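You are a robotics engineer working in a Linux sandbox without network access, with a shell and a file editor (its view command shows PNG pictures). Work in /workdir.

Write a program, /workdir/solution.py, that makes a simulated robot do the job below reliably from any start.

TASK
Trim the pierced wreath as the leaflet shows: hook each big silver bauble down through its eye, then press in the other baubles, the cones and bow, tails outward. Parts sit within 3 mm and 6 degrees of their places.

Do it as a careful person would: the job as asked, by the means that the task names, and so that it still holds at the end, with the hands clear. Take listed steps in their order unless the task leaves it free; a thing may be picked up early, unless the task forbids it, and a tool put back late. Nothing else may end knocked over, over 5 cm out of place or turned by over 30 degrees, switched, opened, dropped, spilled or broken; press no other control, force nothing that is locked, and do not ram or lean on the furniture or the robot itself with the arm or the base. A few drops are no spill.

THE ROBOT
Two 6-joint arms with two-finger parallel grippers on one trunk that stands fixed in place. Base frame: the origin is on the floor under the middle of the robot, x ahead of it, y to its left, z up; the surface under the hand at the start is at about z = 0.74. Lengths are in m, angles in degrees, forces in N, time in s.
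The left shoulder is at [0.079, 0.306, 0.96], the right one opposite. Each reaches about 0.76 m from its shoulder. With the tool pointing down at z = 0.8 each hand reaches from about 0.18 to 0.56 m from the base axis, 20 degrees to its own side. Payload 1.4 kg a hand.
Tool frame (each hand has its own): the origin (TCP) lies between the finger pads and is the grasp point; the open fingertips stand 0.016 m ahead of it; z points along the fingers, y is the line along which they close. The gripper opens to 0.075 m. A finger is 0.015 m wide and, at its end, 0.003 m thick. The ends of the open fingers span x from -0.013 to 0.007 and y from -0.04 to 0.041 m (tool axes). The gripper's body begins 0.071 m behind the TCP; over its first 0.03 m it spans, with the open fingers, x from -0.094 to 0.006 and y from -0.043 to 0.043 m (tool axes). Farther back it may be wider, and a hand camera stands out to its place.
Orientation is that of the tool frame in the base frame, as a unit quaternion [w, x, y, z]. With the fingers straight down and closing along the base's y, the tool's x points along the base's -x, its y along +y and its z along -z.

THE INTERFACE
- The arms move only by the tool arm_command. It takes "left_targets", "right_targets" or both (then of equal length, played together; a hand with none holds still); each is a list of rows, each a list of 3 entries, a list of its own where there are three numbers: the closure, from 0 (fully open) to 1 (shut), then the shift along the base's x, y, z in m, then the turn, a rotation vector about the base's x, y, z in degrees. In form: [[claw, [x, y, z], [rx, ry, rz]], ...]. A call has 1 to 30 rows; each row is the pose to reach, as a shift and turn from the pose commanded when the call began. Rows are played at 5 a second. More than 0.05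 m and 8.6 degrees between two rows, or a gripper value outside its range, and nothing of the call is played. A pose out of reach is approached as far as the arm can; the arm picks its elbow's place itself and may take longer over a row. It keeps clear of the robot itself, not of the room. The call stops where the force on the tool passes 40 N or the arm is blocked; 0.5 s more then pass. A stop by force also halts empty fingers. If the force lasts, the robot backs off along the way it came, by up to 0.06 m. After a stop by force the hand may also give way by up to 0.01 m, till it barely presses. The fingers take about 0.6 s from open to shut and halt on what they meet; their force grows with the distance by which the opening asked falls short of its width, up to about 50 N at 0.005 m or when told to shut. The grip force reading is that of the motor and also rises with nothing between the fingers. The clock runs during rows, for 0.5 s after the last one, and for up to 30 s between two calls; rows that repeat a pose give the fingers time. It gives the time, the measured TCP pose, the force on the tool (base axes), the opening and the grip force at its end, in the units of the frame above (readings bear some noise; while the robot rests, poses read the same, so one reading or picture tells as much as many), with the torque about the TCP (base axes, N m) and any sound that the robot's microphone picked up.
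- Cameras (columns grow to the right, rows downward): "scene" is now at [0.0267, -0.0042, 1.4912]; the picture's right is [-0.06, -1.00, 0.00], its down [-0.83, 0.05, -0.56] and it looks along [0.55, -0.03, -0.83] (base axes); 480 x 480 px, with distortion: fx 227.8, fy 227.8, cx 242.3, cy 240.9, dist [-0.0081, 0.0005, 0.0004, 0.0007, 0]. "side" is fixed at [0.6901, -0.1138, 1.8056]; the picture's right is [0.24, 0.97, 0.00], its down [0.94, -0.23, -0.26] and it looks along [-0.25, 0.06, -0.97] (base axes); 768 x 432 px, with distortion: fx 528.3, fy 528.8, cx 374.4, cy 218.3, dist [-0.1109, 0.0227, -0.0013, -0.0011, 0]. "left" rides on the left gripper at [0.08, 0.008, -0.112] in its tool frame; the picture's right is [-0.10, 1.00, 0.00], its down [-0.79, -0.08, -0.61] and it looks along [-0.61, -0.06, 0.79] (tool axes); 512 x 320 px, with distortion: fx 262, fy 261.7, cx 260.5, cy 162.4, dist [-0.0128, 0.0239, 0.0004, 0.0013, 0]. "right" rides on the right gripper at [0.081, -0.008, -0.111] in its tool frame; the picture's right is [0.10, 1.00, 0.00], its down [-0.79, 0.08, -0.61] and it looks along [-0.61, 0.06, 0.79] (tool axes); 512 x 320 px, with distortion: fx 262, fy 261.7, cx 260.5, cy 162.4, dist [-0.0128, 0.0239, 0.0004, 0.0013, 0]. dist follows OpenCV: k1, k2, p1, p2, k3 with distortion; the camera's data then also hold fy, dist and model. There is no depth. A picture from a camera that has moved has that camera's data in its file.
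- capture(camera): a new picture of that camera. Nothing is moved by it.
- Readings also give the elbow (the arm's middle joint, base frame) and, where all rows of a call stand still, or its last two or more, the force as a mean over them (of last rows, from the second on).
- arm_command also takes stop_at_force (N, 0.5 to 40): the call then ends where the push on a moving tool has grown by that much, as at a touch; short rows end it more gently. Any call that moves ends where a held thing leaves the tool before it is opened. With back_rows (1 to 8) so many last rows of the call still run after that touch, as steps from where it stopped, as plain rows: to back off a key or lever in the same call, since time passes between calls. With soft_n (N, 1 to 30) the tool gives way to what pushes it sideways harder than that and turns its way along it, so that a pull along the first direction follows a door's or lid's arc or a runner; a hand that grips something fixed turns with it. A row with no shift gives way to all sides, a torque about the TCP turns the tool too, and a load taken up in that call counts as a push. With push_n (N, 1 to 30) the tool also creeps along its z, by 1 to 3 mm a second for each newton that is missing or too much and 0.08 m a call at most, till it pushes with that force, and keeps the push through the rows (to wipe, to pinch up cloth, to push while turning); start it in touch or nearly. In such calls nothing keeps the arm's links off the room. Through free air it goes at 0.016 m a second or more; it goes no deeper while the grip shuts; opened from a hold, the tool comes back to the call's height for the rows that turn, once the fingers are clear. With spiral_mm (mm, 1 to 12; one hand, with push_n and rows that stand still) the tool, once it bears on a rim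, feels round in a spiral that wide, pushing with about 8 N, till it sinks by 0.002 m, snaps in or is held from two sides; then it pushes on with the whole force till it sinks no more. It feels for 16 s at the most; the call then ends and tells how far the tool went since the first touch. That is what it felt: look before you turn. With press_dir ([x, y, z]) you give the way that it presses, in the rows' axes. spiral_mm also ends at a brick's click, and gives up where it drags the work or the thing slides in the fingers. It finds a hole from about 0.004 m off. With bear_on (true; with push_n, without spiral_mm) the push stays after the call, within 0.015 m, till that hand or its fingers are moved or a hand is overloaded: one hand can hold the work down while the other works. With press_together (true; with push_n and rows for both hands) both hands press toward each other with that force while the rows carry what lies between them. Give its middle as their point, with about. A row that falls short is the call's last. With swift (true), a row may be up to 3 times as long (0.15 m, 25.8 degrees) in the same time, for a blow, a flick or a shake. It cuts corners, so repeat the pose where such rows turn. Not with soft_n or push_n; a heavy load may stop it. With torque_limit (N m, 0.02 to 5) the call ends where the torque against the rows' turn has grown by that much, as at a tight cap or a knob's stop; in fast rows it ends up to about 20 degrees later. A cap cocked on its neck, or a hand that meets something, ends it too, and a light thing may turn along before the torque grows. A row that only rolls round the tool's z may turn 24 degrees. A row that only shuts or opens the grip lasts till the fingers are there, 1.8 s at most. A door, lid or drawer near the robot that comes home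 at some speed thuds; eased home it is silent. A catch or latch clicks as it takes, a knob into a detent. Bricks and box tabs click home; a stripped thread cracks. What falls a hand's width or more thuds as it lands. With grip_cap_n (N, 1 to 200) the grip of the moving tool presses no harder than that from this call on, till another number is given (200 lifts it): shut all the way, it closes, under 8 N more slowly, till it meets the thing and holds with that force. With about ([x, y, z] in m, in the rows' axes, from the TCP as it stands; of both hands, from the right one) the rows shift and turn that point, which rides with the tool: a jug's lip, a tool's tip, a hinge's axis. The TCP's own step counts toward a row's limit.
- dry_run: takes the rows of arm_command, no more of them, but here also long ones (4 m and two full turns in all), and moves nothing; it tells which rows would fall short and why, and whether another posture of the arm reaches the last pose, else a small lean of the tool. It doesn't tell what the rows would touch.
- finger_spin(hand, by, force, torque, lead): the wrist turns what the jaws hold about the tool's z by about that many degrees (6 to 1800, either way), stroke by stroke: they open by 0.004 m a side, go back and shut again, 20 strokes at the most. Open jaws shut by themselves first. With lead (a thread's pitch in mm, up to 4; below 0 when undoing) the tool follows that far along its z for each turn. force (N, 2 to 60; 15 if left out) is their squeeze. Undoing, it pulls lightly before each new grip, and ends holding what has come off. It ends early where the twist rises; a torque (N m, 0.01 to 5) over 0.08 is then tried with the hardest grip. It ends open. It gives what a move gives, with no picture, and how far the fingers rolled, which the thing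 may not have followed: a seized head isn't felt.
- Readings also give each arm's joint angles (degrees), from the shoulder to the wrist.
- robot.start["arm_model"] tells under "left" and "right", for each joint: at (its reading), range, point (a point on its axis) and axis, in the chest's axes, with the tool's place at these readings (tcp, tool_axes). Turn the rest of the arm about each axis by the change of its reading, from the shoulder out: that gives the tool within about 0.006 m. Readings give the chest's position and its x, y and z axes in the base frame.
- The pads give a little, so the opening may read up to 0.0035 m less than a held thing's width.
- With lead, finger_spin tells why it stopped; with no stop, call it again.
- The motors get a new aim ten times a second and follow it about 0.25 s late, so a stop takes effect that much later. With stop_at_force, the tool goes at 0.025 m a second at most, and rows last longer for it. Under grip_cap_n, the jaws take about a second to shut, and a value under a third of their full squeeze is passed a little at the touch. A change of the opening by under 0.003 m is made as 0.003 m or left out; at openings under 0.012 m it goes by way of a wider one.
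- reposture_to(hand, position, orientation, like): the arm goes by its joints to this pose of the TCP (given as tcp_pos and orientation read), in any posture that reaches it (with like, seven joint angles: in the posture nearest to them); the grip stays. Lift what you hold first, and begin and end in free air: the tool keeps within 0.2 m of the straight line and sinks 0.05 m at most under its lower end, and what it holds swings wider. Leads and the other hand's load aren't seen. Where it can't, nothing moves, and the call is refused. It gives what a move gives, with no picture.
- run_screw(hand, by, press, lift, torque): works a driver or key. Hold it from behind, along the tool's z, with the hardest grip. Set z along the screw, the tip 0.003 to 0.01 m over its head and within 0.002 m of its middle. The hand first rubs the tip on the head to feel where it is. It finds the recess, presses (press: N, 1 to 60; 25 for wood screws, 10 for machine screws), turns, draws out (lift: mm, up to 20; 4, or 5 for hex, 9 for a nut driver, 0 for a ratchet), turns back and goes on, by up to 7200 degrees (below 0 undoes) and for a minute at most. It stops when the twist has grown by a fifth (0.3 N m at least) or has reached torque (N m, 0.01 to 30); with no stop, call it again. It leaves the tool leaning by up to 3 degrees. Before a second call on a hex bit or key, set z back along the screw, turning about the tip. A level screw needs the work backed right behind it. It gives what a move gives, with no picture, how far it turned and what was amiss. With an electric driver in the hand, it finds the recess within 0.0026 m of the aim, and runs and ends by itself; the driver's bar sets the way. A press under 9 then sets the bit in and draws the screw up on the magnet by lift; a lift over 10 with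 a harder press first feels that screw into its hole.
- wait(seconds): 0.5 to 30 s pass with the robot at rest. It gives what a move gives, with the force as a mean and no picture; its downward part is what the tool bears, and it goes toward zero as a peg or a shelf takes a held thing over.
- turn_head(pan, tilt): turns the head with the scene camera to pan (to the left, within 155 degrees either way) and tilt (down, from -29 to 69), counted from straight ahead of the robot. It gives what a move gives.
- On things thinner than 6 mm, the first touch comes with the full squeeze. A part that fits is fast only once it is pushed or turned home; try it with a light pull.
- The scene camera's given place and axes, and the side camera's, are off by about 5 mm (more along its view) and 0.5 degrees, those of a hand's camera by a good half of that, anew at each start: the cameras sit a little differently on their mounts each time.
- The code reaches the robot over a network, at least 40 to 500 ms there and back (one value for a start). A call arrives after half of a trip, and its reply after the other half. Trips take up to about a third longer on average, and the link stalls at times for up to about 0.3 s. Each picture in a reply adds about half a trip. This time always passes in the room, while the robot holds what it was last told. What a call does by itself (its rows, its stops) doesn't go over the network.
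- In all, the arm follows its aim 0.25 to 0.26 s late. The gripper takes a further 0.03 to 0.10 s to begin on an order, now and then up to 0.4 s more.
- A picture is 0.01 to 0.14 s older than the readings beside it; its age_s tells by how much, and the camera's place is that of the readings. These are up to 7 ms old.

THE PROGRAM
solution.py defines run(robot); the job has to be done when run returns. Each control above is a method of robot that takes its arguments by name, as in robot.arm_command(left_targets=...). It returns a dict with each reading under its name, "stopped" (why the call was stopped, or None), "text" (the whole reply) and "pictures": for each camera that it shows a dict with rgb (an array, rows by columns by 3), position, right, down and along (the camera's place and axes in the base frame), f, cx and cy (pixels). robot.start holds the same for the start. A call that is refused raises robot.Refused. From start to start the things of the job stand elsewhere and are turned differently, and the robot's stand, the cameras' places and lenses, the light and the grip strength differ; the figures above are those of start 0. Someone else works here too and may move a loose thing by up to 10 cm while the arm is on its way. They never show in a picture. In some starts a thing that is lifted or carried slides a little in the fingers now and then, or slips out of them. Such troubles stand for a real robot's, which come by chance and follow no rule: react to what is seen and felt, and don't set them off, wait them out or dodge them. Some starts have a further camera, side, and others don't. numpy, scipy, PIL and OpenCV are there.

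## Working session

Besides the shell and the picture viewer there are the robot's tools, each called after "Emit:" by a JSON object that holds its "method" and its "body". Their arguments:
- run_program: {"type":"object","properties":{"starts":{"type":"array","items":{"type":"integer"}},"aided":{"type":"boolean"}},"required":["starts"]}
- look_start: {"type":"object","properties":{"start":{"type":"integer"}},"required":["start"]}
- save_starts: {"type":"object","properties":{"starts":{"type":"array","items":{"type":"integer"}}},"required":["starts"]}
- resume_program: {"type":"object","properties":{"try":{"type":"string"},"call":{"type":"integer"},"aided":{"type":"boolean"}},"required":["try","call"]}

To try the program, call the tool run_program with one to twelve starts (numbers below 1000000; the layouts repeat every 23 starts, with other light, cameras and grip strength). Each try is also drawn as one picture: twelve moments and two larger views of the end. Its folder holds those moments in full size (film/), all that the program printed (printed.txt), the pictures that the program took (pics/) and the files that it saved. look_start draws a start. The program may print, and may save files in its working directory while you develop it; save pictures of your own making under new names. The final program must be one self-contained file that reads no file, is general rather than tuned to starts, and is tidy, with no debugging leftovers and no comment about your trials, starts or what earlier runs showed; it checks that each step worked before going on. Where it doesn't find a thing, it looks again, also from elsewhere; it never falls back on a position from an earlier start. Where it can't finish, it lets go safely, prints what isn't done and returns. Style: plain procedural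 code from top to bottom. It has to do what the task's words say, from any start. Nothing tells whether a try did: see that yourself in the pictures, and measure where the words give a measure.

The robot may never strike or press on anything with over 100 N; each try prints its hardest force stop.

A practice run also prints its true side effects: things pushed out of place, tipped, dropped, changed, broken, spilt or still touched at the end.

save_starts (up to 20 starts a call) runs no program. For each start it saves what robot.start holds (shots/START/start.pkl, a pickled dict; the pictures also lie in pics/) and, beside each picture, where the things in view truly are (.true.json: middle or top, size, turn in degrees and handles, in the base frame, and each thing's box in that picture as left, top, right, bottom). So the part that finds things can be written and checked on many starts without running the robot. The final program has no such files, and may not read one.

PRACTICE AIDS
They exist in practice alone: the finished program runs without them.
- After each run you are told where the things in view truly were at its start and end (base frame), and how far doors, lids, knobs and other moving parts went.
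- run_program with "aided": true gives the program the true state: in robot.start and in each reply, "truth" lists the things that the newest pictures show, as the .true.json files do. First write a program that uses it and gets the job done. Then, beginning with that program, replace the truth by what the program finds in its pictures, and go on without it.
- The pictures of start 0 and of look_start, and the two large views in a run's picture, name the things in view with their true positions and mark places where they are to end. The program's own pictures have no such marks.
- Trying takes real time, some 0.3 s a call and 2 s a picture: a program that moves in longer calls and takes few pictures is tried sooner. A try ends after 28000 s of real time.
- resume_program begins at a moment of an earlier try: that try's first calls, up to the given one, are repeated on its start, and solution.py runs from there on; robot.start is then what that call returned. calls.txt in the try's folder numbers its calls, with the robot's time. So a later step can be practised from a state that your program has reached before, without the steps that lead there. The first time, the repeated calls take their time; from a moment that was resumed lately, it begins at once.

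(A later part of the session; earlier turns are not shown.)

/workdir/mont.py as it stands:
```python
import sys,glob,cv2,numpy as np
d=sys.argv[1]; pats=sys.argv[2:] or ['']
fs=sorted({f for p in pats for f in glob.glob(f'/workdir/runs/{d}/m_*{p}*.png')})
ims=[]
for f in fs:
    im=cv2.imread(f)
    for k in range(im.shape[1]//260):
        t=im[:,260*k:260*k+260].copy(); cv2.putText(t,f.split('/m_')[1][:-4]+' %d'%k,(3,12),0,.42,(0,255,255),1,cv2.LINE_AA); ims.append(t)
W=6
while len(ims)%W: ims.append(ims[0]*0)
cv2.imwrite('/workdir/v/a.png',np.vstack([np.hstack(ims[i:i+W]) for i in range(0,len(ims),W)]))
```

```bash
cd /workdir && cat src/j_job.py dv.py lg.py
```

```text
# ---------------------------------------------------------------- the job

def set_up():
    """Calibrate the arms and find everything on the table."""
    start_arms()
    for attempts_left in range(3, -1, -1):
        try:
            for arm in world.arms.values():
                park(arm)
            find_leaflet(glance_at_wreath())
            calibrate()
            break
        except Trouble as trouble:
            print(trouble)
            if not attempts_left:
                raise
    search_table(world.arms.values())


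def stands_in(part, place):
    """Whether a part stands in the hole of a place, at whatever depth."""
    mouth = carry(world.wreath, polar(HOLE_CIRCLE, PLACES[place][1] * DEG)[None])
    if part.kind == "silver":
        return norm(part.pose[:3, 3] - goals(place)[0, :3, 3]) < 4 * MM
    along = carry(inverse(part.pose), mouth)[0] - part.shape.marks[0]
    return part.pose[2, 2] > np.cos(25 * DEG) and norm(along[:2]) < 4 * MM and along[2] > MM


def off_seat(part, place):
    """How far a part is from its place sideways and in height, whichever way it is turned."""
    local = carry(inverse(world.wreath), part.pose[None, :3, 3])[0] - polar(HOLE_CIRCLE, PLACES[place][1] * DEG)
    return np.abs([norm(local[:2]), local[2]] - np.array(SEATS[part.kind])[::2] * MM)


def is_fast(part, place):
    """Whether a part has been pressed or hooked into a place, so that the wreath would come along with it."""
    fixed = part_at(place + 3) if part.kind == "silver" else part.presses or part.snapped
    return bool(fixed) and off_seat(part, place).max() < 4 * MM


def is_home(part, place):
    off = difference(part.pose, nearest_goal(part, place))
    if part.kind == "silver":
        return norm(off[:3]) < 3 * MM and norm(off[3:]) < (5 if is_fast(part, place) else 3) * DEG
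    seated = is_fast(part, place) and (part.snapped or off_seat(part, place)[1] < 2 * MM)
    return seated and (part.kind != "bow" or abs(off[5]) < 3.5 * DEG)


def is_lying(part):
    """Whether a part lies loose on the table or a board, not in a hole."""
    spheres = placed(part.pose, part.shape.spheres)
    return not is_on_wreath(part.pose) and (spheres[:, 2] - spheres[:, 3]).min() > support(part.pose[None, :3, 3])[0][0] - 3 * MM


def free_parts(place):
    """The parts that may go to a place: of its kind and not in another place of that kind."""
    kind = PLACES[place][0]
    others = [other for other, (host, _) in enumerate(PLACES) if host == kind != "silver" and other != place]
    return [part for part in world.parts if part.kind == kind and part.place is None
            and (part.holder or not any(stands_in(part, other) for other in others))]


def choose_part(place):
    """The part to go on with for a place: the one in hand, else the nearest that has not given trouble."""
    kind, goal = PLACES[place][0], goals(place)[0]
    if missing(kind) and not any(part.holder or part.failures < 5 for part in free_parts(place)):
        world.steps[place] += 3
        search_table(world.arms.values())
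    if not free_parts(place):
        raise Trouble(f"no {kind} part is to be found")
    return min(free_parts(place), key=lambda part: (part.holder is None, not stands_in(part, place), part.failures // 5,
                                                    part is not world.current, norm(part.pose[:3, 3] - goal[:3, 3])))


def find_way(part, place):
    """The next leg toward a place and the poses in which the part may end; a hook's heading is given up last."""
    for ends in [goals(place)] * 2 + [goals(place, True)] * (part.kind == "hook"):
        if leg := plan(part, ends):
            return leg, ends
    return None, None


def go_on_with_held(part, place):
    leg, ends = (None, None) if has_slipped(part) else find_way(part, place)
    if leg is None:
        set_down(part)
    else:
        put(part, leg, place, ends)


def advance(place):
    """Take the next step toward filling a place."""
    part = world.current = choose_part(place)
    if part.holder:
        return go_on_with_held(part, place)
    if not examine(part):
        forget(part)
        find_parts(part.views)
        raise Trouble(f"the {part.kind} part is not where it was")
    off, fast = difference(part.pose, nearest_goal(part, place)), is_fast(part, place)
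    print("  off", off * np.repeat([1e3, 1 / DEG], 3), stands_in(part, place), fast)  #D
    dev_mark("seen", part, part.pose)  #D
    if is_home(part, place):
        part.place = place
        return
    pressable = part.kind != "silver" and (fast or stands_in(part, place) and part.presses < 2)
    if pressable and (abs(off[5]) < 3.5 * DEG or part.kind != "bow" and (fast or part.failures > 1)):
        return poke(part, place)
    check_neighbours(part)
    leg, ends = find_way(part, place)
    if pressable and part.kind == "hook" and (leg is None or len(ends) > 1):
        return poke(part, place)
    if is_lying(part) and part.strokes < 3 and (leg is None or part.failures > 2 + part.strokes):
        part.strokes += 1
        return rake(part)
    turnable = leg and leg.home and stands_in(part, place) and norm(off[3:]) < 40 * DEG and (fast or part.presses < 2)
    if leg is None or fast and not turnable:
        raise Trouble(f"there is no way to bring the {part.kind} part to its place")
    correction = take(part, leg)
    if turnable:
        return turn_home(part, leg, place, correction)
    lift(part, leg)
    put(part, leg, place, ends)


def fill(place, patience):
    """Work on a place till its part is home or so many steps have been spent on it."""
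    while not part_at(place) and world.steps[place] < patience and (PLACES[place][0] != "hook" or part_at(place - 3)):
        print("STEP place", place, "n", world.robot.n, "t %.0f" % world.robot.clock)  #D
        world.steps[place] += 1
        try:
            try:
                advance(place)
                world.wreath_sure = False
            except WreathLost as trouble:
                print(trouble)
                find_wreath_again()
        except Trouble as trouble:
            print(trouble)
            if world.current:
                world.current.failures += 1
        dev_checkpoint()  #D
    free_hands()


def free_hands():
    """Set down whatever is held, or let it go where it is if there is no way to a free spot."""
    for part in world.parts:
        for way in (set_down, set_down, set_down, let_go):
            try:
                if part.holder:
                    way(part)
            except Trouble as trouble:
                print(trouble)


def inspect():
    """Look over the wreath; a part that does not show as it should has to be looked at closely."""
    views = []
    for arm in [*world.arms.values()] * 2:
        views.append(look_at_wreath(arm, 0.24, 0.34))
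        register(views[-1])
    for part in world.parts:
        if part.place is not None:
            home = nearest_goal(part, part.place, part.kind == "hook")
            fit = fit_part(part, views, home, spring(1.5 * MM, 3 * DEG), (4, 3, 2, 2))
            off = difference(fit.pose, home)
            print("  inspect", part.place, part.kind, off * np.repeat([1e3, 1 / DEG], 3), fit.met, fit.expected)  #D
            if fit.met.sum() < 0.35 * fit.expected.sum() or norm(off[:3]) > 3 * MM or norm(off[3:]) > 5 * DEG:
                part.place = None


def trim(count, patiences=(12, 20)):
    """Fill the first so many places in their order, and go over those again that are left."""
    for patience in patiences:
        for place in range(count):
            fill(place, patience)


def do_job():
    for count in (3, 6, len(PLACES)):
        trim(count)
    try:
        inspect()
    except WreathLost:
        find_wreath_again()
        inspect()
    trim(len(PLACES), [24])


def run(robot):
    world.robot = robot
    try:
        set_up()
        do_job()
    except Trouble as trouble:
        print(trouble)
    finish()


def finish():
    """Get the hands clear and tell what is left undone."""
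    free_hands()
    for arm in world.arms.values():
        try:
            park(arm)
        except Trouble as trouble:
            print(trouble)
    for place, (kind, angle) in enumerate(PLACES):
        if not part_at(place):
            print(f"Not done: the {kind} part at {angle:.0f} degrees on the wreath.")
# helpers for the physical tests
import sys,time,pickle; sys.path.insert(0,'/workdir')
import core as C, rec
from core import *
np.set_printoptions(precision=2,suppress=True,linewidth=200)
KIND={'big eyed bauble':'silver','beaded wreath hook':'hook','capless red bauble':'red','capless gold bauble':'gold','stemmed pine cone':'cone','velvet bow':'bow'}
N=dict(silver=3,hook=3,red=3,gold=3,cone=2,bow=1)
def setup():
    start_arms()
    for a in world.arms.values(): park(a)
    find_leaflet(glance_at_wreath())
    for k in range(3):
        try: V=calibrate(); break
        except Trouble as t:
            print(t)
            for a in world.arms.values(): park(a)
    S=[look()]
    for a in world.arms.values():
        s=survey(a); S+=s; park(a); find_board(a.name,S[0],s)
    world.floor=TABLE; V=S[1:]
    for k in N:
        c,m=likely_centres(SHAPES[k],V); F=[]
        for p,x in list(zip(c,m))[:N[k]+4]:
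            part=new_part(k,pose(p)); W=best_views(V,p)
            if W: f=search_part(part,W,p); part.pose=f.pose; F.append((share_met(f)+x*.5,part))
        got=[]
        for x,p in sorted(F,key=lambda r:-r[0]):
            if len(got)<N[k] and all(norm(p.pose[:3,3]-o.pose[:3,3])>.02 for o in got): got.append(p); print(k,p.pose[:3,3]*1e3,'%.2f'%x)
        world.parts+=got
    take_readings(world.robot.wait(seconds=.5))
    rec.checkpoint(C,'ck.pkl',S); print('calls',world.robot.n)
def resume(robot,d,name='ck.pkl'):
    x=rec.restore(C,f'/workdir/runs/{d}/{name}')
    for a in world.arms.values(): a.lean=getattr(a,'lean',np.zeros(6)); a.leads=getattr(a,'leads',np.zeros((3,6))); a.lag_bias=a.lag_bias*~UNLOADED
    for p in world.parts:
        for k,x in vars(new_part(p.kind,p.pose)).items(): vars(p).setdefault(k,x)
    take_readings(robot.start); return x
def tr(kind,p):
    T=[t for t in world.robot.truth or [] if KIND.get(t['name'])==kind]
    if not T: return None
    t=min(T,key=lambda t:norm(np.array(t['centre'])-p)); return t['centre'],round(t['yaw'],1),t['tilt']
def inspect(part,arms,n=3):
    part.views=[]
    for k in range(n): look_closely(part,arms)
    f=search_part(part,part.views,part.pose[:3,3]); part.pose=f.pose
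    print('seen',part.kind,part.pose[:3,3]*1e3,'z',part.pose[:3,2],'x',part.pose[:3,0],f.met,f.expected,tr(part.kind,part.pose[:3,3]))
def nearest(kind,p): return min((x for x in world.parts if x.kind==kind),key=lambda x:norm(x.pose[:2,3]-p[:2]))
def show(arm,t=''):
    print(t,'tool',tool_of(arm)[:3,3]*1e3,'F',arm.force,'lag',(arm.aim-arm.q)/DEG,'gap %.1f'%(arm.gap*1e3),arm.grip_force,world.heard.replace('None','').split()); world.heard=''
def compare():
    """lists the parts against the truth of the newest scene picture"""
    T=world.robot.capture(camera='scene').get('truth') or []
    world.truth0=T; out=[]
    for t in T:
        k=KIND.get(t['name'])
        if k:
            d=[norm(p.pose[:3,3]-t['centre']) for p in world.parts if p.kind==k]
            if not d or min(d)>.022: out.append(('MISSED',k,t['centre']))
    say('parts',len(world.parts),'seen',len(T)-1,out)
def surroundings():
    lean=turn(1,LEAFLET_LEAN-np.pi/2)@pose([LEAFLET_SIZE[0],0,0]); foot=world.boxes['leaflet'][0]@inverse(lean@pose([0,0,-.06]))
    for name,(low,high) in SURROUNDINGS.items(): world.boxes[name]=(pose(foot[:3,3]+np.add(low,high)/2),np.subtract(high,low)/2)
def auto_resume(robot):
    """finds the checkpoint that belongs to the moment resumed; False at a fresh start"""
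    import os,glob,re
    world.robot=rec.Rec(robot); t=robot.start['clock']
    if t<5: return False
    s=int(re.search(r'start(\d+)',os.getcwd()).group(1)); best=[]
    for f in glob.glob(f'/workdir/runs/*_start{s}/ck*.pkl'):
        d=os.path.dirname(f); m=re.search(r'ck_(\d+)',f)
        if not os.path.exists(d+'/calls.txt'): continue
        L=open(d+'/calls.txt').read().splitlines(); n=int(m.group(1)) if m else len(L)
        if n<=len(L): best.append((abs(float(L[n-1].split()[1])-t),f))
    dt,f=min(best); say('resumed',f,dt); resume(robot,f.split('/')[-2],f.split('/')[-1])
    if f.endswith('/ck.pkl'): world.boxes.update(pickle.load(open('/workdir/v/boards.pkl','rb'))[s%23])
    if 'wall' not in world.boxes: surroundings()
    return True
def one_thread():
    import ctypes,glob,os
    for f in glob.glob(os.path.dirname(np.__file__)+'.libs/*openblas*'):
        L=ctypes.CDLL(f)
        for n in ('scipy_openblas_set_num_threads64_','openblas_set_num_threads64_','openblas_set_num_threads'):
            if hasattr(L,n): getattr(L,n)(1)
    cv2.setNumThreads(1)
one_thread()

def verdict(T):
    """truth list -> per place: offset in mm (radial, tangential, up), tilt, yaw"""
    W=[t for t in T if t['name']=='pierced wreath'][0]; keep=world.wreath
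    world.wreath=pose([*W['centre'][:2],WREATH_TOP])@turn(2,W['yaw']*DEG); out=[]; bad=[]
    for place,(kind,ang) in enumerate(PLACES):
        c={'silver':carry(turn(1,114*DEG),np.array([[0,0,9.3]]))[0],'hook':[0,0,-15.7],'red':[0,0,-5.3],'gold':[0,0,-5.3],'cone':[0,0,-5],'bow':[7.4,0,-10.3]}[kind]
        e=carry(goals(place)[0],np.array([c])*MM)[0]; L=[t for t in T if KIND.get(t['name'])==kind]
        if not L: bad.append((place,kind,'unseen')); continue
        t=min(L,key=lambda t:norm(t['centre']-e)); o=(t['centre']-e)@(world.wreath@turn(2,ang*DEG))[:3,:3]*1e3
        yaw=(t['yaw']-heading(goals(place)[0][:3,0])/DEG+180)%360-180
        out.append((place,kind,np.round(o).tolist(),t['tilt'],round(yaw)))
        if norm(o)>2.9 or abs(t['tilt']-114*(kind=='silver'))>4 or kind in('silver','bow') and abs((yaw+(0 if kind=='bow' else 0)+180)%360-180)>4: bad.append(out[-1])
    world.wreath=keep; return out,bad
def dev_run(robot,limit=3300):
    import traceback
    try:
        fresh=not auto_resume(robot); world.robot.limit=limit; world.robot.clock=robot.start['clock']
        if fresh: set_up(); dev_checkpoint()
        do_job()
    except Trouble as t: say('TROUBLE',t)
    except rec.TimeUp: say('TIME UP')
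    except Exception: say(traceback.format_exc()[-1200:]); C.print(traceback.format_exc())
    finish()
    T=world.robot.capture(camera='scene').get('truth')
    say('t %.0f'%world.robot.clock,'unfilled',[p for p in range(15) if not part_at(p)],'steps',[world.steps[p] for p in range(15)])
    if T:
        out,bad=verdict(T); C.print('VERDICT',out); say('bad',bad)
import sys,re
d=sys.argv[1]; lo=int(sys.argv[2]) if len(sys.argv)>2 else 0; hi=int(sys.argv[3]) if len(sys.argv)>3 else 1e9; mode=sys.argv[4] if len(sys.argv)>4 else ''
n=0; out=[]; pend={}
def flush():
    for k,(a,b,n0) in pend.items(): out.append(f'   ~{k} {a}>{b} n{n0}')
    pend.clear()
for l in open(f'/workdir/runs/{d}/log.txt'):
    m=re.search(r'STEP place \d+ n (\d+)',l)
    if m: n=int(m.group(1))
    if not lo<=n<=hi: continue
    if 'c' not in mode and l.startswith('  candidate'): continue
    if 'r' not in mode and l.startswith('  register'): continue
    m=re.search(r"MOVED \['(\w+)', '(\w+)'\] (\[.*?\]) (\S+) (\S+) -> (\[.*?\]) (\S+) (\S+) n (\d+)",l)
    if m:
        f=lambda c,y,t:'%d,%d,%d/%d/%s'%(*[round(x*1e3) for x in eval(c)],float(y),t)
        k=m.group(2) if m.group(2)!='bauble' else m.group(1); a,b=f(*m.group(3,4,5)),f(*m.group(6,7,8))
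        if 's' in mode and k!='wreath': continue
        hit=[q for q,v in pend.items() if v[1]==a and q.rstrip('+')==k]
        if hit and 'm' not in mode: pend[hit[0]]=(pend[hit[0]][0],b,m.group(9))
        else:
            if 'm' in mode: flush()
            while k in pend: k+='+'
            pend[k]=(a,b,m.group(9))
        continue
    if 's' in mode and l.startswith(' ') and not re.search('plan|wreath again|stroke|inspect| eye',l): continue
    flush()
    l=re.sub(r' +',' ',l.rstrip()).replace('[ ','[').replace(' ]',']').replace("'",'')
    l=re.sub(r'\(TRUE, (\[.*?\]), (\S+), (\d+)\)',lambda m:'T%d,%d,%d/%d/%s'%(*[round(x*1e3) for x in eval(m.group(1))],float(m.group(2)),m.group(3)),l)
    l=re.sub(r'(-?\d+\.\d\d)(?=[ \]])',lambda m:'%.1f'%float(m.group(1)) if abs(float(m.group(0)))>=1 or 'examine' not in l else m.group(0),l)
    l=re.sub(r' t=\d+','',l); l=re.sub(r'rounds \d+ edges \d+ legs ','',l); l=re.sub(r'\.0?(?=[ \]])','',l); l=re.sub(r' tool \[.*?\]','',l)
    if 'f' not in mode: l=re.sub(r' F \[.*?\]','',l)
    l=l.replace(', ',',').replace(' []','').replace('STEP place','S')[:200]
    if 's' in mode and l.startswith(' plan'): l=re.sub(r',[\d.]+\)',')',l)
    if out and out[-1].rstrip('*')==l: out[-1]+='*'
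    else: out.append(l)
flush(); print('\n'.join(out))
```

```bash
cd /workdir && python3 lg.py 037_start20 0 100000 s | head -120
```

```text
S 0 n 133 t 319
 plan cost 2 [(L,57,2,-1),(L,57,1,0)]
S 0 n 171 t 401
S 1 n 177 t 417
 plan cost 2 [(L,57,5,-1),(L,57,6,0)]
S 1 n 211 t 492
S 2 n 217 t 501
 plan cost 2 [(L,57,7,-1),(L,57,7,0)]
 plan cost 1.1 [(L,57,16,0)]
the wreath is not where it was
 wreath again [0.9 0.8] [419.9 90.3] [419.2 89.7]
S 2 n 249 t 575
 plan cost 1.1 [(L,57,16,0)]
no free way for the right arm
 plan cost 1 [(L,57,7,0)]
S 2 n 292 t 666
no free way for the right arm
S 3 n 302 t 691
 plan cost 6.7 [(L,19,5,-1),(L,19,5,0),(L,19,53,-1),(L,19,37,7),(R,8,4,-1),(R,8,4,0)]
S 3 n 343 t 785
 plan cost 4.7 [(L,19,45,-1),(L,19,45,7),(L,8,1,-1),(L,8,1,0)]
no free way for the right arm
 plan cost 3.5 [(L,19,39,7),(L,8,3,-1),(L,8,3,0)]
the hook part does not go in
S 3 n 394 t 914
 plan cost 3.5 [(L,19,35,7),(L,8,1,-1),(L,8,1,0)]
no free way for the right arm
S 3 n 395 t 917
 plan cost 3.5 [(L,19,35,7),(R,8,4,-1),(R,8,4,0)]
no free way for the right arm
S 3 n 396 t 921
 plan cost 3.5 [(L,19,35,7),(L,8,3,-1),(L,8,3,0)]
no free way for the right arm
S 3 n 397 t 925
 plan cost 3.4 [(L,19,35,7),(L,8,1,-1),(L,8,1,0)]
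no free way for the right arm
S 3 n 398 t 929
 plan cost 3.5 [(L,19,35,7),(L,8,0,-1),(L,8,0,0)]
no free way for the right arm
S 3 n 399 t 933
 plan cost 3.5 [(L,19,35,7),(L,8,2,-1),(L,8,2,0)]
no free way for the right arm
S 3 n 400 t 937
 plan cost 3.4 [(L,19,35,7),(L,8,1,-1),(L,8,1,0)]
no free way for the right arm
S 3 n 401 t 940
 plan cost 3.5 [(L,19,35,7),(L,8,0,-1),(L,8,0,0)]
no free way for the right arm
S 3 n 402 t 944
 plan cost 3.4 [(L,19,35,7),(R,8,5,-1),(R,8,5,0)]
no free way for the right arm
S 3 n 403 t 948
 plan cost 3.5 [(L,19,35,7),(L,8,4,-1),(L,8,4,0)]
no free way for the right arm***
S 4 n 408 t 962
 plan cost 4.2 [(L,8,9,-1),(L,8,32,0),(L,8,9,-1),(L,8,9,0)]
no free way for the right arm*
S 4 n 457 t 1080
 plan cost 2 [(L,8,4,-1),(L,8,2,0)]
 eye [-0.3 -0.5 -0] [88 4 26] [111 10 31]
S 5 n 497 t 1167
 plan cost 8 [(L,19,5,-1),(L,19,5,0),(L,19,54,-1),(L,19,36,7),(L,8,17,-1),(L,8,17,7)]
S 5 n 528 t 1237
 plan cost 5.8 [(L,19,55,-1),(L,19,35,7),(L,8,14,-1),(L,8,14,7)]
no free way for the right arm***
S 5 n 574 t 1350
no free way for the right arm
the hook part cannot be looked at
S 5 n 577 t 1355
 plan cost 3.2 [(L,8,8,-1),(L,8,13,7)]
 plan cost 4.4 [(L,8,10,0),(L,8,15,-1),(L,8,15,7)]
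no free way for the right arm*
 plan cost 4.2 [(L,8,11,0),(L,8,15,-1),(L,8,15,7)]
S 5 n 646 t 1528
no free way for the right arm
no free way for the left arm
the hook part cannot be looked at
S 5 n 647 t 1531
 plan cost 3 [(L,8,11,-1),(L,8,16,7)]
the wreath is not where it was
 wreath again [0.8 0.8] [418 90.4] [419.9 90.3]
 wreath again [0.9 0.8] [418.2 89.8] [418 90.4]
S 5 n 683 t 1617
 plan cost 2 [(L,8,16,7)]
no free way for the right arm
 eye [-0.7 0.5 0.2] [220 16 46] [273 21 53]
S 5 n 711 t 1682
the left arm stopped: stopped in row 4 (left hand): the arm was blocked (hand on something outside); the commanded pose is now the measured one
S 5 n 732 t 1718
 plan cost 10 [(L,12,62,-1),(L,12,41,0),(L,19,45,-1),(L,19,45,13)]
   ~wreath 417,87,756/-90/0>401,118,757/-39/0 n757
the left arm stopped: stopped in row 15 (left hand): the held thing left the tool; the commanded pose is now the measured one
S 5 n 758 t 1774
S 5 n 765 t 1790
 plan cost 5.1 [(L,19,3,-1),(L,19,1,0),(L,8,14,-1),(L,8,14,7)]
   ~wreath 401,118,757/-39/0>403,116,757/-38/0 n780
the hook part was not gripped as planned
S 5 n 794 t 1852
 plan cost 4.5 [(L,8,11,-1),(L,8,11,0)]
there is no way to move the hook part
S 3 n 805 t 1877
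 plan cost 2.2 [(L,8,6,-1),(L,8,5,0)]
there is no way to move the hook part
S 3 n 810 t 1889
 plan cost 8 [(L,12,19,-1),(L,12,19,0),(R,19,59,-1),(R,19,31,7)]
   ~wreath 403,116,757/-38/0>383,216,777/-1/4 n906
the hook part is not seen in the fingers
S 3 n 911 t 2113
   ~wreath 383,216,777/-1/4>382,217,773/-1/7 n916
S 3 n 923 t 2142
 plan cost 6 [(R,19,19,-1),(R,19,19,0),(R,19,60,-1),(R,19,30,7)]
the right arm cannot go straight on
S 3 n 946 t 2192
 plan cost 5.8 [(R,19,19,-1),(R,19,19,0),(R,19,60,-1),(R,19,30,7)]
S 5 n 987 t 2276
 plan cost 6.2 [(R,19,58,-1),(R,19,32,7),(L,8,16,-1),(L,8,16,7)]
the right arm stopped: stopped in row 4 (right hand): the held thing left the tool; the commanded pose is now the measured one
S 5 n 1010 t 2322
the hook part is not where it was
S 5 n 1019 t 2343
```

```bash
cd /workdir && python3 mont.py 037_start0 0381 0425 0435 0446 0452; ls runs/037_start0 | head -80 | tr '\n' ' '
```

```text
calls.txt ck_1001.pkl ck_1037.pkl ck_1084.pkl ck_1143.pkl ck_1177.pkl ck_1245.pkl ck_1250.pkl ck_1317.pkl ck_1348.pkl ck_1387.pkl ck_1392.pkl ck_1403.pkl ck_1419.pkl ck_1427.pkl ck_1434.pkl ck_1439.pkl ck_1446.pkl ck_1458.pkl ck_1463.pkl ck_1469.pkl ck_1474.pkl ck_1481.pkl ck_1490.pkl ck_1495.pkl ck_1500.pkl ck_165.pkl ck_209.pkl ck_218.pkl ck_257.pkl ck_263.pkl ck_302.pkl ck_312.pkl ck_357.pkl ck_397.pkl ck_466.pkl ck_494.pkl ck_515.pkl ck_545.pkl ck_571.pkl ck_589.pkl ck_625.pkl ck_650.pkl ck_691.pkl ck_714.pkl ck_759.pkl ck_808.pkl ck_839.pkl ck_848.pkl ck_884.pkl ck_908.pkl ck_916.pkl ck_923.pkl ck_935.pkl ck_941.pkl ck_952.pkl ck_958.pkl ck_965.pkl ck_975.pkl ck_996.pkl d_0171_seen_silver.pkl d_0194_hand_silver.pkl d_0217_seen_silver.pkl d_0223_seen_silver.pkl d_0238_hand_silver.pkl d_0242_hand_silver.pkl d_0262_seen_silver.pkl d_0267_seen_silver.pkl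 d_0286_hand_silver.pkl d_0311_seen_silver.pkl d_0323_seen_hook.pkl d_0345_hand_hook.pkl d_0361_seen_hook.pkl d_0381_hand_hook.pkl d_0404_seen_hook.pkl d_0425_hand_hook.pkl d_0435_hand_hook.pkl d_0446_hand_hook.pkl d_0452_hand_hook.pkl d_0473_hand_hook.pkl 
```

View /workdir/v/a.png

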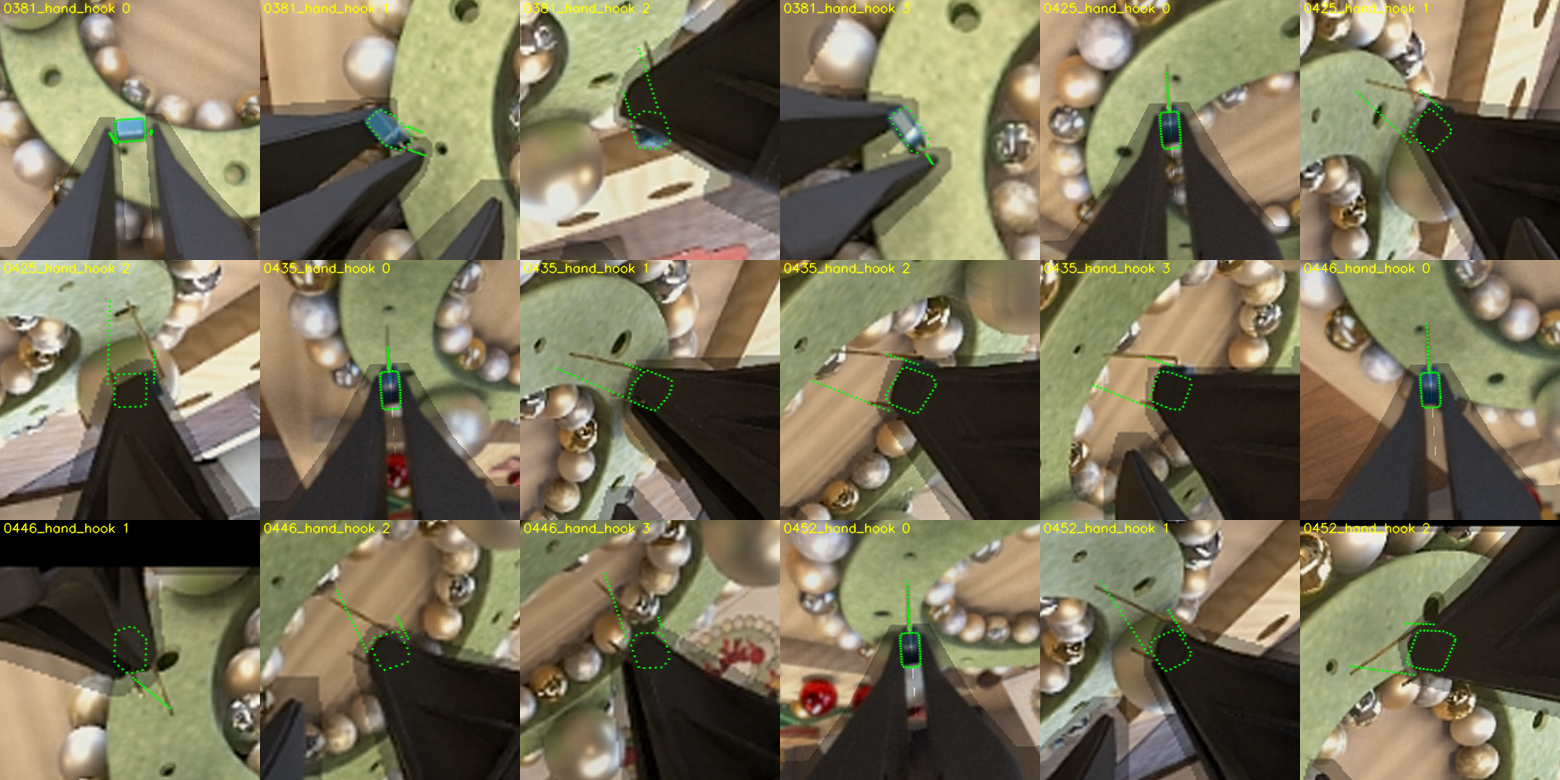

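```bash
cd /workdir && python3 lg.py 037_start0 312 470 m | cut -c1-190; python3 mont.py 037_start0 0323 0345 0361 0404
```

```text
S 3 n 312 t 647
 examine hook [461.5 195.4 744.5] z [0.97 0.26 0.02] [49 27 12] [87 31 15] T449,187,744/105/90
 examine hook [461.5 195.4 744.3] z [0.96 0.26 0.03] [63 47 22] [127 49 24] T449,187,744/105/90
 examine hook [461.5 195.5 744.4] z [0.96 0.26 0.02] [94 64 30] [162 67 33] T449,187,744/105/90
 off [-44.4 309.5 -40.5 -93.5 38.4 -80.2] False False
 plan cost 7.1 [(L,19,16,-1,1.2),(L,19,16,0,1.0),(L,19,45,-1,1.2),(L,19,45,7,1.5),(R,8,8,-1,1.0),(R,8,8,0,1.2)]
 before the grip [1.2 1.4 0.1 0 -0 0.4] [28 17 7] [36 18 9]
 at grip [-0.2 -0.1 -0.4 -0.1 -0.4 -0.1] n=339 gap 28.6
   ~hook 449,187,744/105/90>449,188,746/105/90 n340
 closed on 19.4 n=340 gap 18.4
   ~hook 449,188,746/105/90>451,187,786/107/88 n341
   ~hook 451,187,786/107/88>449,320,790/-9/91 n342
 in hand [-1.5 -0 -0.8 1.1 1.1 -0.5] [22 10 0] [22 10 0] [10] doubt [0.3 1.1] T448,320,789/-9/91
   ~hook 449,320,790/-9/91>449,322,781/-8/90 n346
   ~hook 449,322,781/-8/90>452,324,786/-8/90 n347
   ~hook 452,324,786/-8/90>451,324,776/-7/90 n348
 above [-0.3 0.3 -0.8 0.1 0.1 0] n=348 gap 18
   ~hook 451,324,776/-7/90>450,324,773/-7/89 n349
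 sunk [-1.1 0.1 -1.2 0 0.2 0] stays 1.2 n=351 gap 18
 bears [-0.4 0.2 -1.4 0 0.1 0] n=352 gap 18
 left at [0.4 -0.2 1.4 -0 -0.1 -0]
S 3 n 357 t 748
 examine hook [447.5 314.3 773] z [-0.11 -0.99 0.01] [73 33 11] [98 33 18] T450,324,772/-7/90
 off [-58.5 428.3 -13 23.1 -109.5 106.3] False False
 plan cost 4.9 [(L,19,44,-1,1.2),(L,19,46,7,1.5),(R,8,7,-1,1.0),(R,8,7,0,1.2)]
 before the grip [-0.7 1.3 0.3 0.1 -0 -0.1] [23 10 7] [42 18 9]
 at grip [0.4 0.5 -0.1 0.1 -0.2 -0.2] n=370 gap 28.2
 closed on 19.4 n=371 gap 18
   ~hook 450,324,773/-7/89>452,323,816/-6/90 n372
   ~hook 452,323,816/-6/90>420,8,830/-169/9 n373
   ~hook 420,8,830/-169/9>408,-19,809/179/1 n374
 in hand [-1.3 0 -0.9 0.2 4.5 0.4] [16 6 0] [29 7 0] [0 6] doubt [0.9 1.5] T314,227,744/78/90
 in hand [-1 -0.1 -1.7 1 3.9 1.2] [23 7 0] [35 9 0] [0 5 2] doubt [0.8 1] T314,227,744/78/90
   ~hook 408,-19,809/179/1>407,-19,807/178/1 n381
 in hand [-1 -0.1 -1.7 1 3.9 1.2] [23 7 0] [35 9 0] [0 5 2] doubt [0.8 1] T314,227,744/78/90
   ~hook 407,-19,807/178/1>407,-24,802/179/4 n382
   ~hook 407,-24,802/179/4>409,-24,804/179/5 n383
   ~hook 409,-24,804/179/5>410,-21,795/179/5 n384
   ~hook 410,-21,795/179/5>411,-24,796/179/5 n385
 above [-0.3 0.2 0.5 -0.5 -0.4 -0.7] n=387 gap 18
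   ~hook 411,-24,796/179/5>410,-22,792/179/5 n388
   ~hook 410,-22,792/179/5>410,-20,790/179/4 n390
 sunk [-0.3 -1.6 2.2 -1.1 -0.3 -0.6] stays 0.8 n=390 gap 18
   ~hook 410,-20,790/179/4>410,-20,777/179/4 n391
   ~eyed 629,-18,788/-176/114>627,-19,788/-175/116 n392
   ~hook 410,-20,777/179/4>409,-20,774/179/4 n392
 bears 2 [0.5 -1.8 4 -1.1 -0.7 -0.7] n=392 gap 18
 left at [-0 1.2 2.8 1.1 0.7 0.7]
   ~hook 409,-20,774/179/4>413,-19,771/-173/10 n394
S 3 n 397 t 835
 examine hook [414.8 -13.4 785.5] z [0.15 0.06 0.99] [66 5 17] [91 7 17] T413,-19,771/-173/10
 off [-91.2 100.6 1 5.3 9.3 104.3] False False
 plan cost 4.2 [(L,8,9,-1,1.0),(L,8,7,0,1.0),(R,8,10,-1,1.0),(R,8,10,0,1.2)]
 before the grip [0 0 -0 0 -0.1 -0.1] [28 0 8] [33 0 9]
 at grip [-0.8 0.1 -0.8 -0.1 -0.1 -0.1] n=414 gap 17
   ~wreath 518,-13,756/-90/0>516,-12,756/-90/0 n415
   ~eyed 472,-114,788/73/116>470,-113,788/73/117 n415
   ~hook 413,-19,771/-173/10>411,-15,772/-171/8 n415
 closed on 7.9 n=415 gap 6.8
   ~hook 411,-15,772/-171/8>409,-16,772/-172/4 n416
   ~hook 409,-16,772/-172/4>406,-14,794/-171/4 n417
   ~hook 406,-14,794/-171/4>411,-18,815/-171/4 n419
   ~hook 411,-18,815/-171/4>392,-6,809/-164/4 n420
no free way for the right arm
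 in hand [0.8 -0.1 0.3 1.6 10.2 1.2] [1 17 9] [1 24 9] [17 9] doubt [0.5 1.2] T393,-5,809/-163/4
 in hand [0.8 -0.1 0.6 1 21.4 1.5] [1 27 14] [1 42 15] [19 10 12] doubt [0.5 0.9] T393,-5,809/-163/4
 plan cost 3.3 [(L,8,28,0,1.1),(R,8,8,-1,1.0),(R,8,8,0,1.2)]
   ~hook 392,-6,809/-164/4>402,-6,806/157/24 n426
 in hand [0.6 -0.1 -0.1 -0.3 5.4 0.8] [1 21 7] [1 29 7] [19 9] doubt [0.5 1.1] T402,-6,806/157/25
no free way for the right arm
 in hand [0.5 -0 -0.4 0.5 -12.1 0.6] [1 21 15] [1 40 15] [17 11 8] doubt [0.5 0.8] T403,-6,807/157/25
no free way for the right arm*
   ~hook 402,-6,806/157/24>403,-5,807/157/25 n434
 in hand [0.9 -0 -0.9 0.4 -12.7 0.6] [1 26 23] [1 54 23] [17 13 9 10] doubt [0.5 0.7] T403,-5,807/157/25
 plan cost 3.1 [(L,8,15,0,1.0),(R,8,9,-1,1.0),(R,8,9,0,1.1)]
   ~hook 403,-5,807/157/25>413,-3,809/118/12 n437
no free way for the right arm****
   ~hook 413,-3,809/118/12>413,-5,809/117/12 n441
 in hand [-0.1 -0.1 -0.2 0.4 -9 0.1] [1 16 9] [1 21 9] [15 10] doubt [0.5 2] T413,-5,809/117/12
no free way for the right arm
 in hand [-0.8 -0.1 0.5 -0.1 -0.1 0.4] [1 22 10] [1 39 11] [17 11 4] doubt [0.5 1.4] T413,-6,809/117/12
no free way for the right arm
 in hand [0.9 -0.1 -1.2 -1 21.4 0.8] [1 38 9] [1 53 15] [18 8 8 13] doubt [0.5 0.9] T413,-6,809/117/12
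 plan cost 3.3 [(L,8,36,0,1.1),(R,8,8,-1,1.0),(R,8,8,0,1.2)]
   ~hook 413,-5,809/117/12>402,-11,807/-174/34 n447
 in hand [0.2 -0.1 -0.1 -0.5 -0.1 0.3] [1 20 7] [1 28 11] [20 7] doubt [0.5 1.1] T402,-11,807/-174/34
 in hand [-0.7 -0.1 1.3 -0.6 2.7 0.3] [1 31 8] [1 45 12] [19 9 11] doubt [0.5 0.7] T402,-10,807/-174/34
   ~hook 402,-11,807/-174/34>404,-11,806/-173/37 n453
   ~hook 404,-11,806/-173/37>406,-11,799/-173/37 n455
   ~hook 406,-11,799/-173/37>405,-11,797/-173/37 n456
 above [0.4 -0.1 0.9 -0.1 0 0.6] n=457 gap 6.8
   ~hook 405,-11,797/-173/37>404,-9,792/-173/36 n458
 sunk [-0.3 0.3 0.6 -0 0.1 0.5] stays 2.4 n=460 gap 6.8
 bears 2 [-1.1 0.2 -21.4 -0 0.3 0.4] n=461 gap 6.8
 bears 4 [-0.5 0 -20.5 -0.1 0.2 0.5] n=462 gap 6.8
 bears 7 [-0.1 -0.7 -19.3 -0.2 0.1 0.4] n=463 gap 6.8
   ~hook 404,-9,792/-173/36>405,-9,807/-173/37 n465
the hook part does not go in
S 3 n 466 t 994
 plan cost 3.4 [(L,8,39,0,1.1),(R,8,6,-1,1.0),(R,8,6,0,1.3)]
   ~hook 405,-9,807/-173/37>407,-12,810/117/36 n468
 in hand [0.2 -0.1 0.1 -0.5 5.9 0.5] [1 22 6] [3 32 7] [17 11] doubt [0.5 1.5] T407,-12,810/117/36
 in hand [0 -0.1 0.5 -0.5 6.1 0.5] [1 30 7] [9 50 10] [17 12 8] doubt [0.5 0.7] T408,-12,810/117/36
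 plan cost 3.4 [(L,8,45,0,1.2),(R,8,7,-1,1.0),(R,8,7,0,1.2)]
   ~hook 407,-12,810/117/36>406,-8,810/-162/42 n475
 in hand [-0.8 -0.1 1.2 0.2 -0.6 -0.1] [1 22 7] [4 32 11] [14 15] doubt [0.6 1] T406,-8,810/-161/42
   ~hook 406,-8,810/-162/42>406,-11,806/-162/43 n479
   ~hook 406,-11,806/-162/43>404,-9,797/-162/42 n480
   ~hook 404,-9,797/-162/42>405,-10,798/-161/42 n482
 above [-0 -0.3 0.2 -0.5 -0.5 -0.4] n=482 gap 6.8
   ~hook 405,-10,798/-161/42>404,-9,793/-162/41 n483
 sunk [-0 -0.2 1.6 -0.6 -0.6 -0.4] stays 1.4 n=485 gap 6.8
   ~wreath 516,-12,756/-90/0>521,-14,756/-89/0 n486
   ~eyed 472,89,788/109/116>474,87,788/110/116 n486
   ~eyed 470,-113,788/73/117>476,-116,788/74/117 n486
   ~eyed 627,-19,788/-175/116>631,-19,788/-174/114 n486
   ~hook 404,-9,793/-162/41>415,-20,791/-161/45 n486
 bears 2 [-14.1 12.3 -19.1 2 2.3 -0.3] n=487 gap 6.8
   ~wreath 521,-14,756/-89/0>526,-17,756/-88/0 n488
   ~eyed 474,87,788/110/116>477,83,788/111/116 n488
   ~eyed 476,-116,788/74/117>483,-120,788/75/116 n488
   ~eyed 631,-19,788/-174/114>636,-20,788/-173/114 n488
   ~hook 415,-20,791/-161/45>427,-31,791/-159/49 n488
 bears 4 [-26.8 24.2 -17.5 4.5 5.1 -0.2] n=489 gap 6.8
   ~wreath 526,-17,756/-88/0>529,-20,756/-87/0 n490
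   ~eyed 477,83,788/111/116>479,79,788/112/116 n490
   ~eyed 483,-120,788/75/116>489,-123,788/76/116 n490
   ~eyed 636,-20,788/-173/114>640,-21,788/-172/113 n490
   ~hook 427,-31,791/-159/49>437,-40,790/-158/52 n490
 bears 7 [-35.8 32.3 -15.7 6.5 7.3 -0.1] n=491 gap 6.8
   ~hook 437,-40,790/-158/52>438,-40,807/-157/54 n493
the hook part does not go in
```

View /workdir/v/a.png

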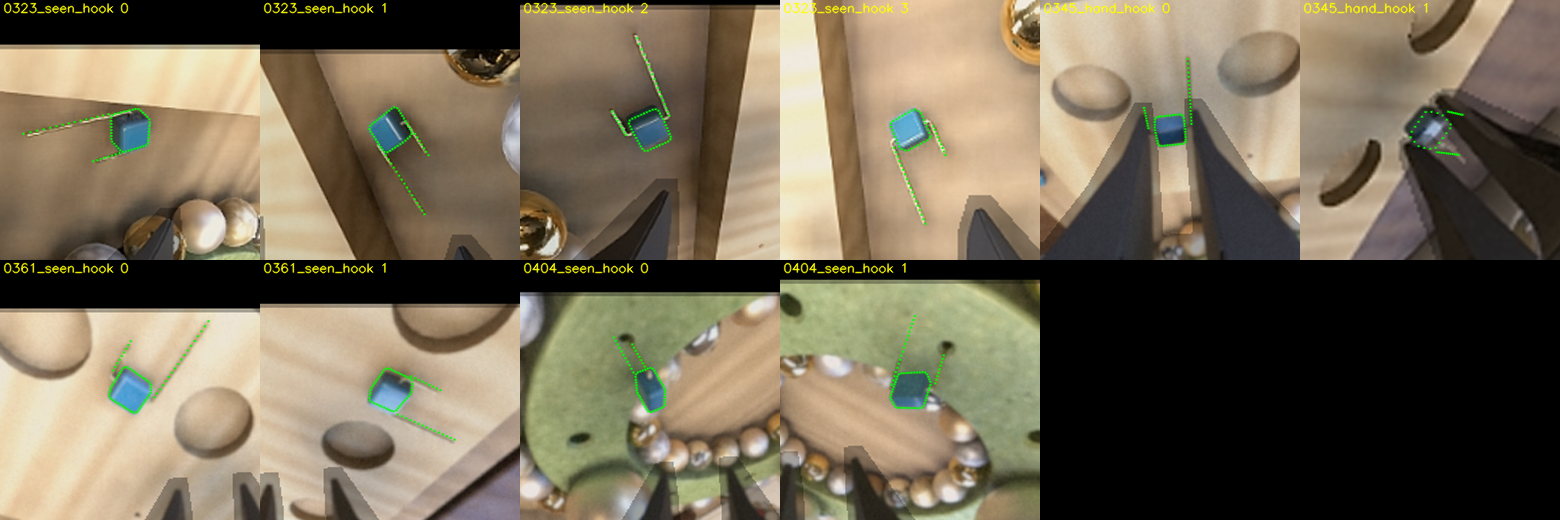

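```bash
cd /workdir && for s in 8 13; do echo "== $s"; python3 lg.py 037_start$s 0 800 s | grep -v "^S" | uniq | head -42 | cut -c1-130; done
```

```text
== 8
 no plan 0 at start 299 299 at goal 938 938 grips 2503 edges 64355
 no plan 0 at start 242 242 at goal 957 957 grips 2424 edges 67629
there is no way to move the silver part
 no plan 0 at start 286 286 at goal 912 912 grips 2472 edges 63702
 no plan 0 at start 301 301 at goal 910 910 grips 2489 edges 64339
there is no way to bring the silver part to its place
 no plan 4 at start 233 405 at goal 857 950 grips 2586 edges 74375
 no plan 4 at start 235 378 at goal 833 956 grips 2556 edges 71660
there is no way to move the silver part
 no plan 0 at start 378 378 at goal 900 900 grips 2533 edges 61868
 no plan 0 at start 353 353 at goal 912 912 grips 2534 edges 63817
there is no way to move the silver part
the silver part is not where it was
 plan cost 2.1 [(L,57,12,-1),(L,57,12,0)]
no silver part is to be found
 no plan 0 at start 649 649 at goal 843 843 grips 2621 edges 52168
 no plan 0 at start 645 645 at goal 927 927 grips 2591 edges 55088
 stroke left merit 4.2 square 1 cost 0 tilt 20 [-32.9 -12 0] [40.4 14.5 -10.9] 318
 no plan 0 at start 695 695 at goal 871 871 grips 2589 edges 57414
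 no plan 0 at start 649 649 at goal 895 895 grips 2591 edges 60440
 stroke left merit 4 square 1 cost 0 tilt 2 [-69.3 -40 0] [35 20.3 0.3] 393
 plan cost 2.1 [(L,57,18,-1),(L,57,31,0)]
 plan cost 1.1 [(L,57,14,0)]
 plan cost 1.5 [(L,57,28,0)]
 plan cost 1.5 [(L,57,32,0)]
 plan cost 1.6 [(L,57,36,0)]
 plan cost 2 [(L,57,2,-1),(L,57,3,0)]
the silver part is not where it was
 no plan 0 at start 225 225 at goal 603 603 grips 2387 edges 14202
 no plan 0 at start 253 253 at goal 583 583 grips 2442 edges 13860
there is no way to move the silver part
 no plan 0 at start 491 491 at goal 617 617 grips 2650 edges 15176
 no plan 0 at start 496 496 at goal 600 600 grips 2651 edges 14664
there is no way to move the silver part
 no plan 11 at start 33 446 at goal 74 862 grips 2497 edges 20694
 no plan 11 at start 51 465 at goal 83 858 grips 2542 edges 21477
there is no way to move the silver part
the silver part is not where it was
 no plan 0 at start 383 383 at goal 612 612 grips 2554 edges 14283
 no plan 0 at start 364 364 at goal 597 597 grips 2540 edges 13847
there is no way to move the silver part
== 13
 plan cost 2 [(L,57,12,-1),(L,57,12,0)]
 plan cost 2 [(L,57,4,-1),(L,57,4,0)]
 plan cost 1 [(L,57,2,0)]
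 plan cost 2.1 [(L,57,10,-1),(L,57,11,0)]
 plan cost 2 [(R,57,9,-1),(R,57,7,0)]
 no plan 3 at start 0 157 at goal 1993 2038 grips 2404 edges 296084
 no plan 3 at start 0 182 at goal 1979 2068 grips 2441 edges 296197
 no plan 5 at start 0 202 at goal 34587 34935 grips 2462 edges 333261
there is no way to move the hook part
 no plan 3 at start 0 212 at goal 2075 2092 grips 2457 edges 303865
 no plan 3 at start 0 170 at goal 2064 2109 grips 2440 edges 301770
 no plan 4 at start 0 174 at goal 34241 34524 grips 2446 edges 330178
there is no way to move the hook part
 no plan 3 at start 0 209 at goal 2072 2100 grips 2441 edges 300125
 no plan 3 at start 0 172 at goal 2023 2042 grips 2444 edges 291152
 no plan 4 at start 0 164 at goal 32624 32900 grips 2412 edges 321607
there is no way to move the hook part
 no plan 3 at start 0 166 at goal 1874 1957 grips 2408 edges 293200
 no plan 6 at start 0 173 at goal 1813 2158 grips 2420 edges 291948
 no plan 5 at start 0 186 at goal 32466 32794 grips 2430 edges 323114
there is no way to bring the hook part to its place
 no plan 5 at start 0 181 at goal 1760 2003 grips 2440 edges 290956
 no plan 3 at start 0 174 at goal 2002 2013 grips 2434 edges 291671
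 no plan 5 at start 0 172 at goal 33305 33691 grips 2434 edges 325650
there is no way to bring the hook part to its place
 plan cost 5.6 [(L,19,1,-1),(L,19,1,0),(R,19,55,-1),(R,19,35,7)]
 plan cost 3.6 [(R,19,53,-1),(R,19,37,7)]
 eye [-2.6 -3.7 -1.8] [190 10 33] [251 13 41]
the silver baubles eye is not over the hole
 plan cost 6.8 [(R,19,8,-1),(R,19,8,0),(R,19,48,-1),(R,19,42,7),(R,8,10,-1),(R,8,10,0)]
 plan cost 5.7 [(R,19,20,0),(R,19,46,-1),(R,19,44,7),(R,8,5,-1),(R,8,5,0)]
 plan cost 5.7 [(R,19,11,0),(R,19,48,-1),(R,19,42,7),(R,8,3,-1),(R,8,3,0)]
no free way for the left arm
 plan cost 4.7 [(R,19,49,-1),(R,19,41,7),(R,8,9,-1),(R,8,9,0)]
 plan cost 3.4 [(R,19,30,7),(R,8,5,-1),(R,8,5,0)]
 plan cost 3.5 [(R,19,42,7),(R,8,11,-1),(R,8,11,0)]
 plan cost 3.4 [(R,19,33,7),(R,8,4,-1),(R,8,4,0)]
the right arm stopped: stopped in row 8 (right hand): the held thing left the tool; the commanded pose is now the measured one
the hook part is not where it was
 plan cost 7 [(L,19,36,-1),(L,19,36,0),(L,19,45,-1),(L,19,45,7),(L,8,8,-1),(L,8,8,0)]
the left arm stopped: stopped in row 6 (left hand): the held thing left the tool; the commanded pose is now the measured one
 plan cost 7 [(L,19,36,-1),(L,19,36,0),(L,19,39,-1),(L,19,51,7),(L,8,1,-1),(L,8,1,0)]
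```

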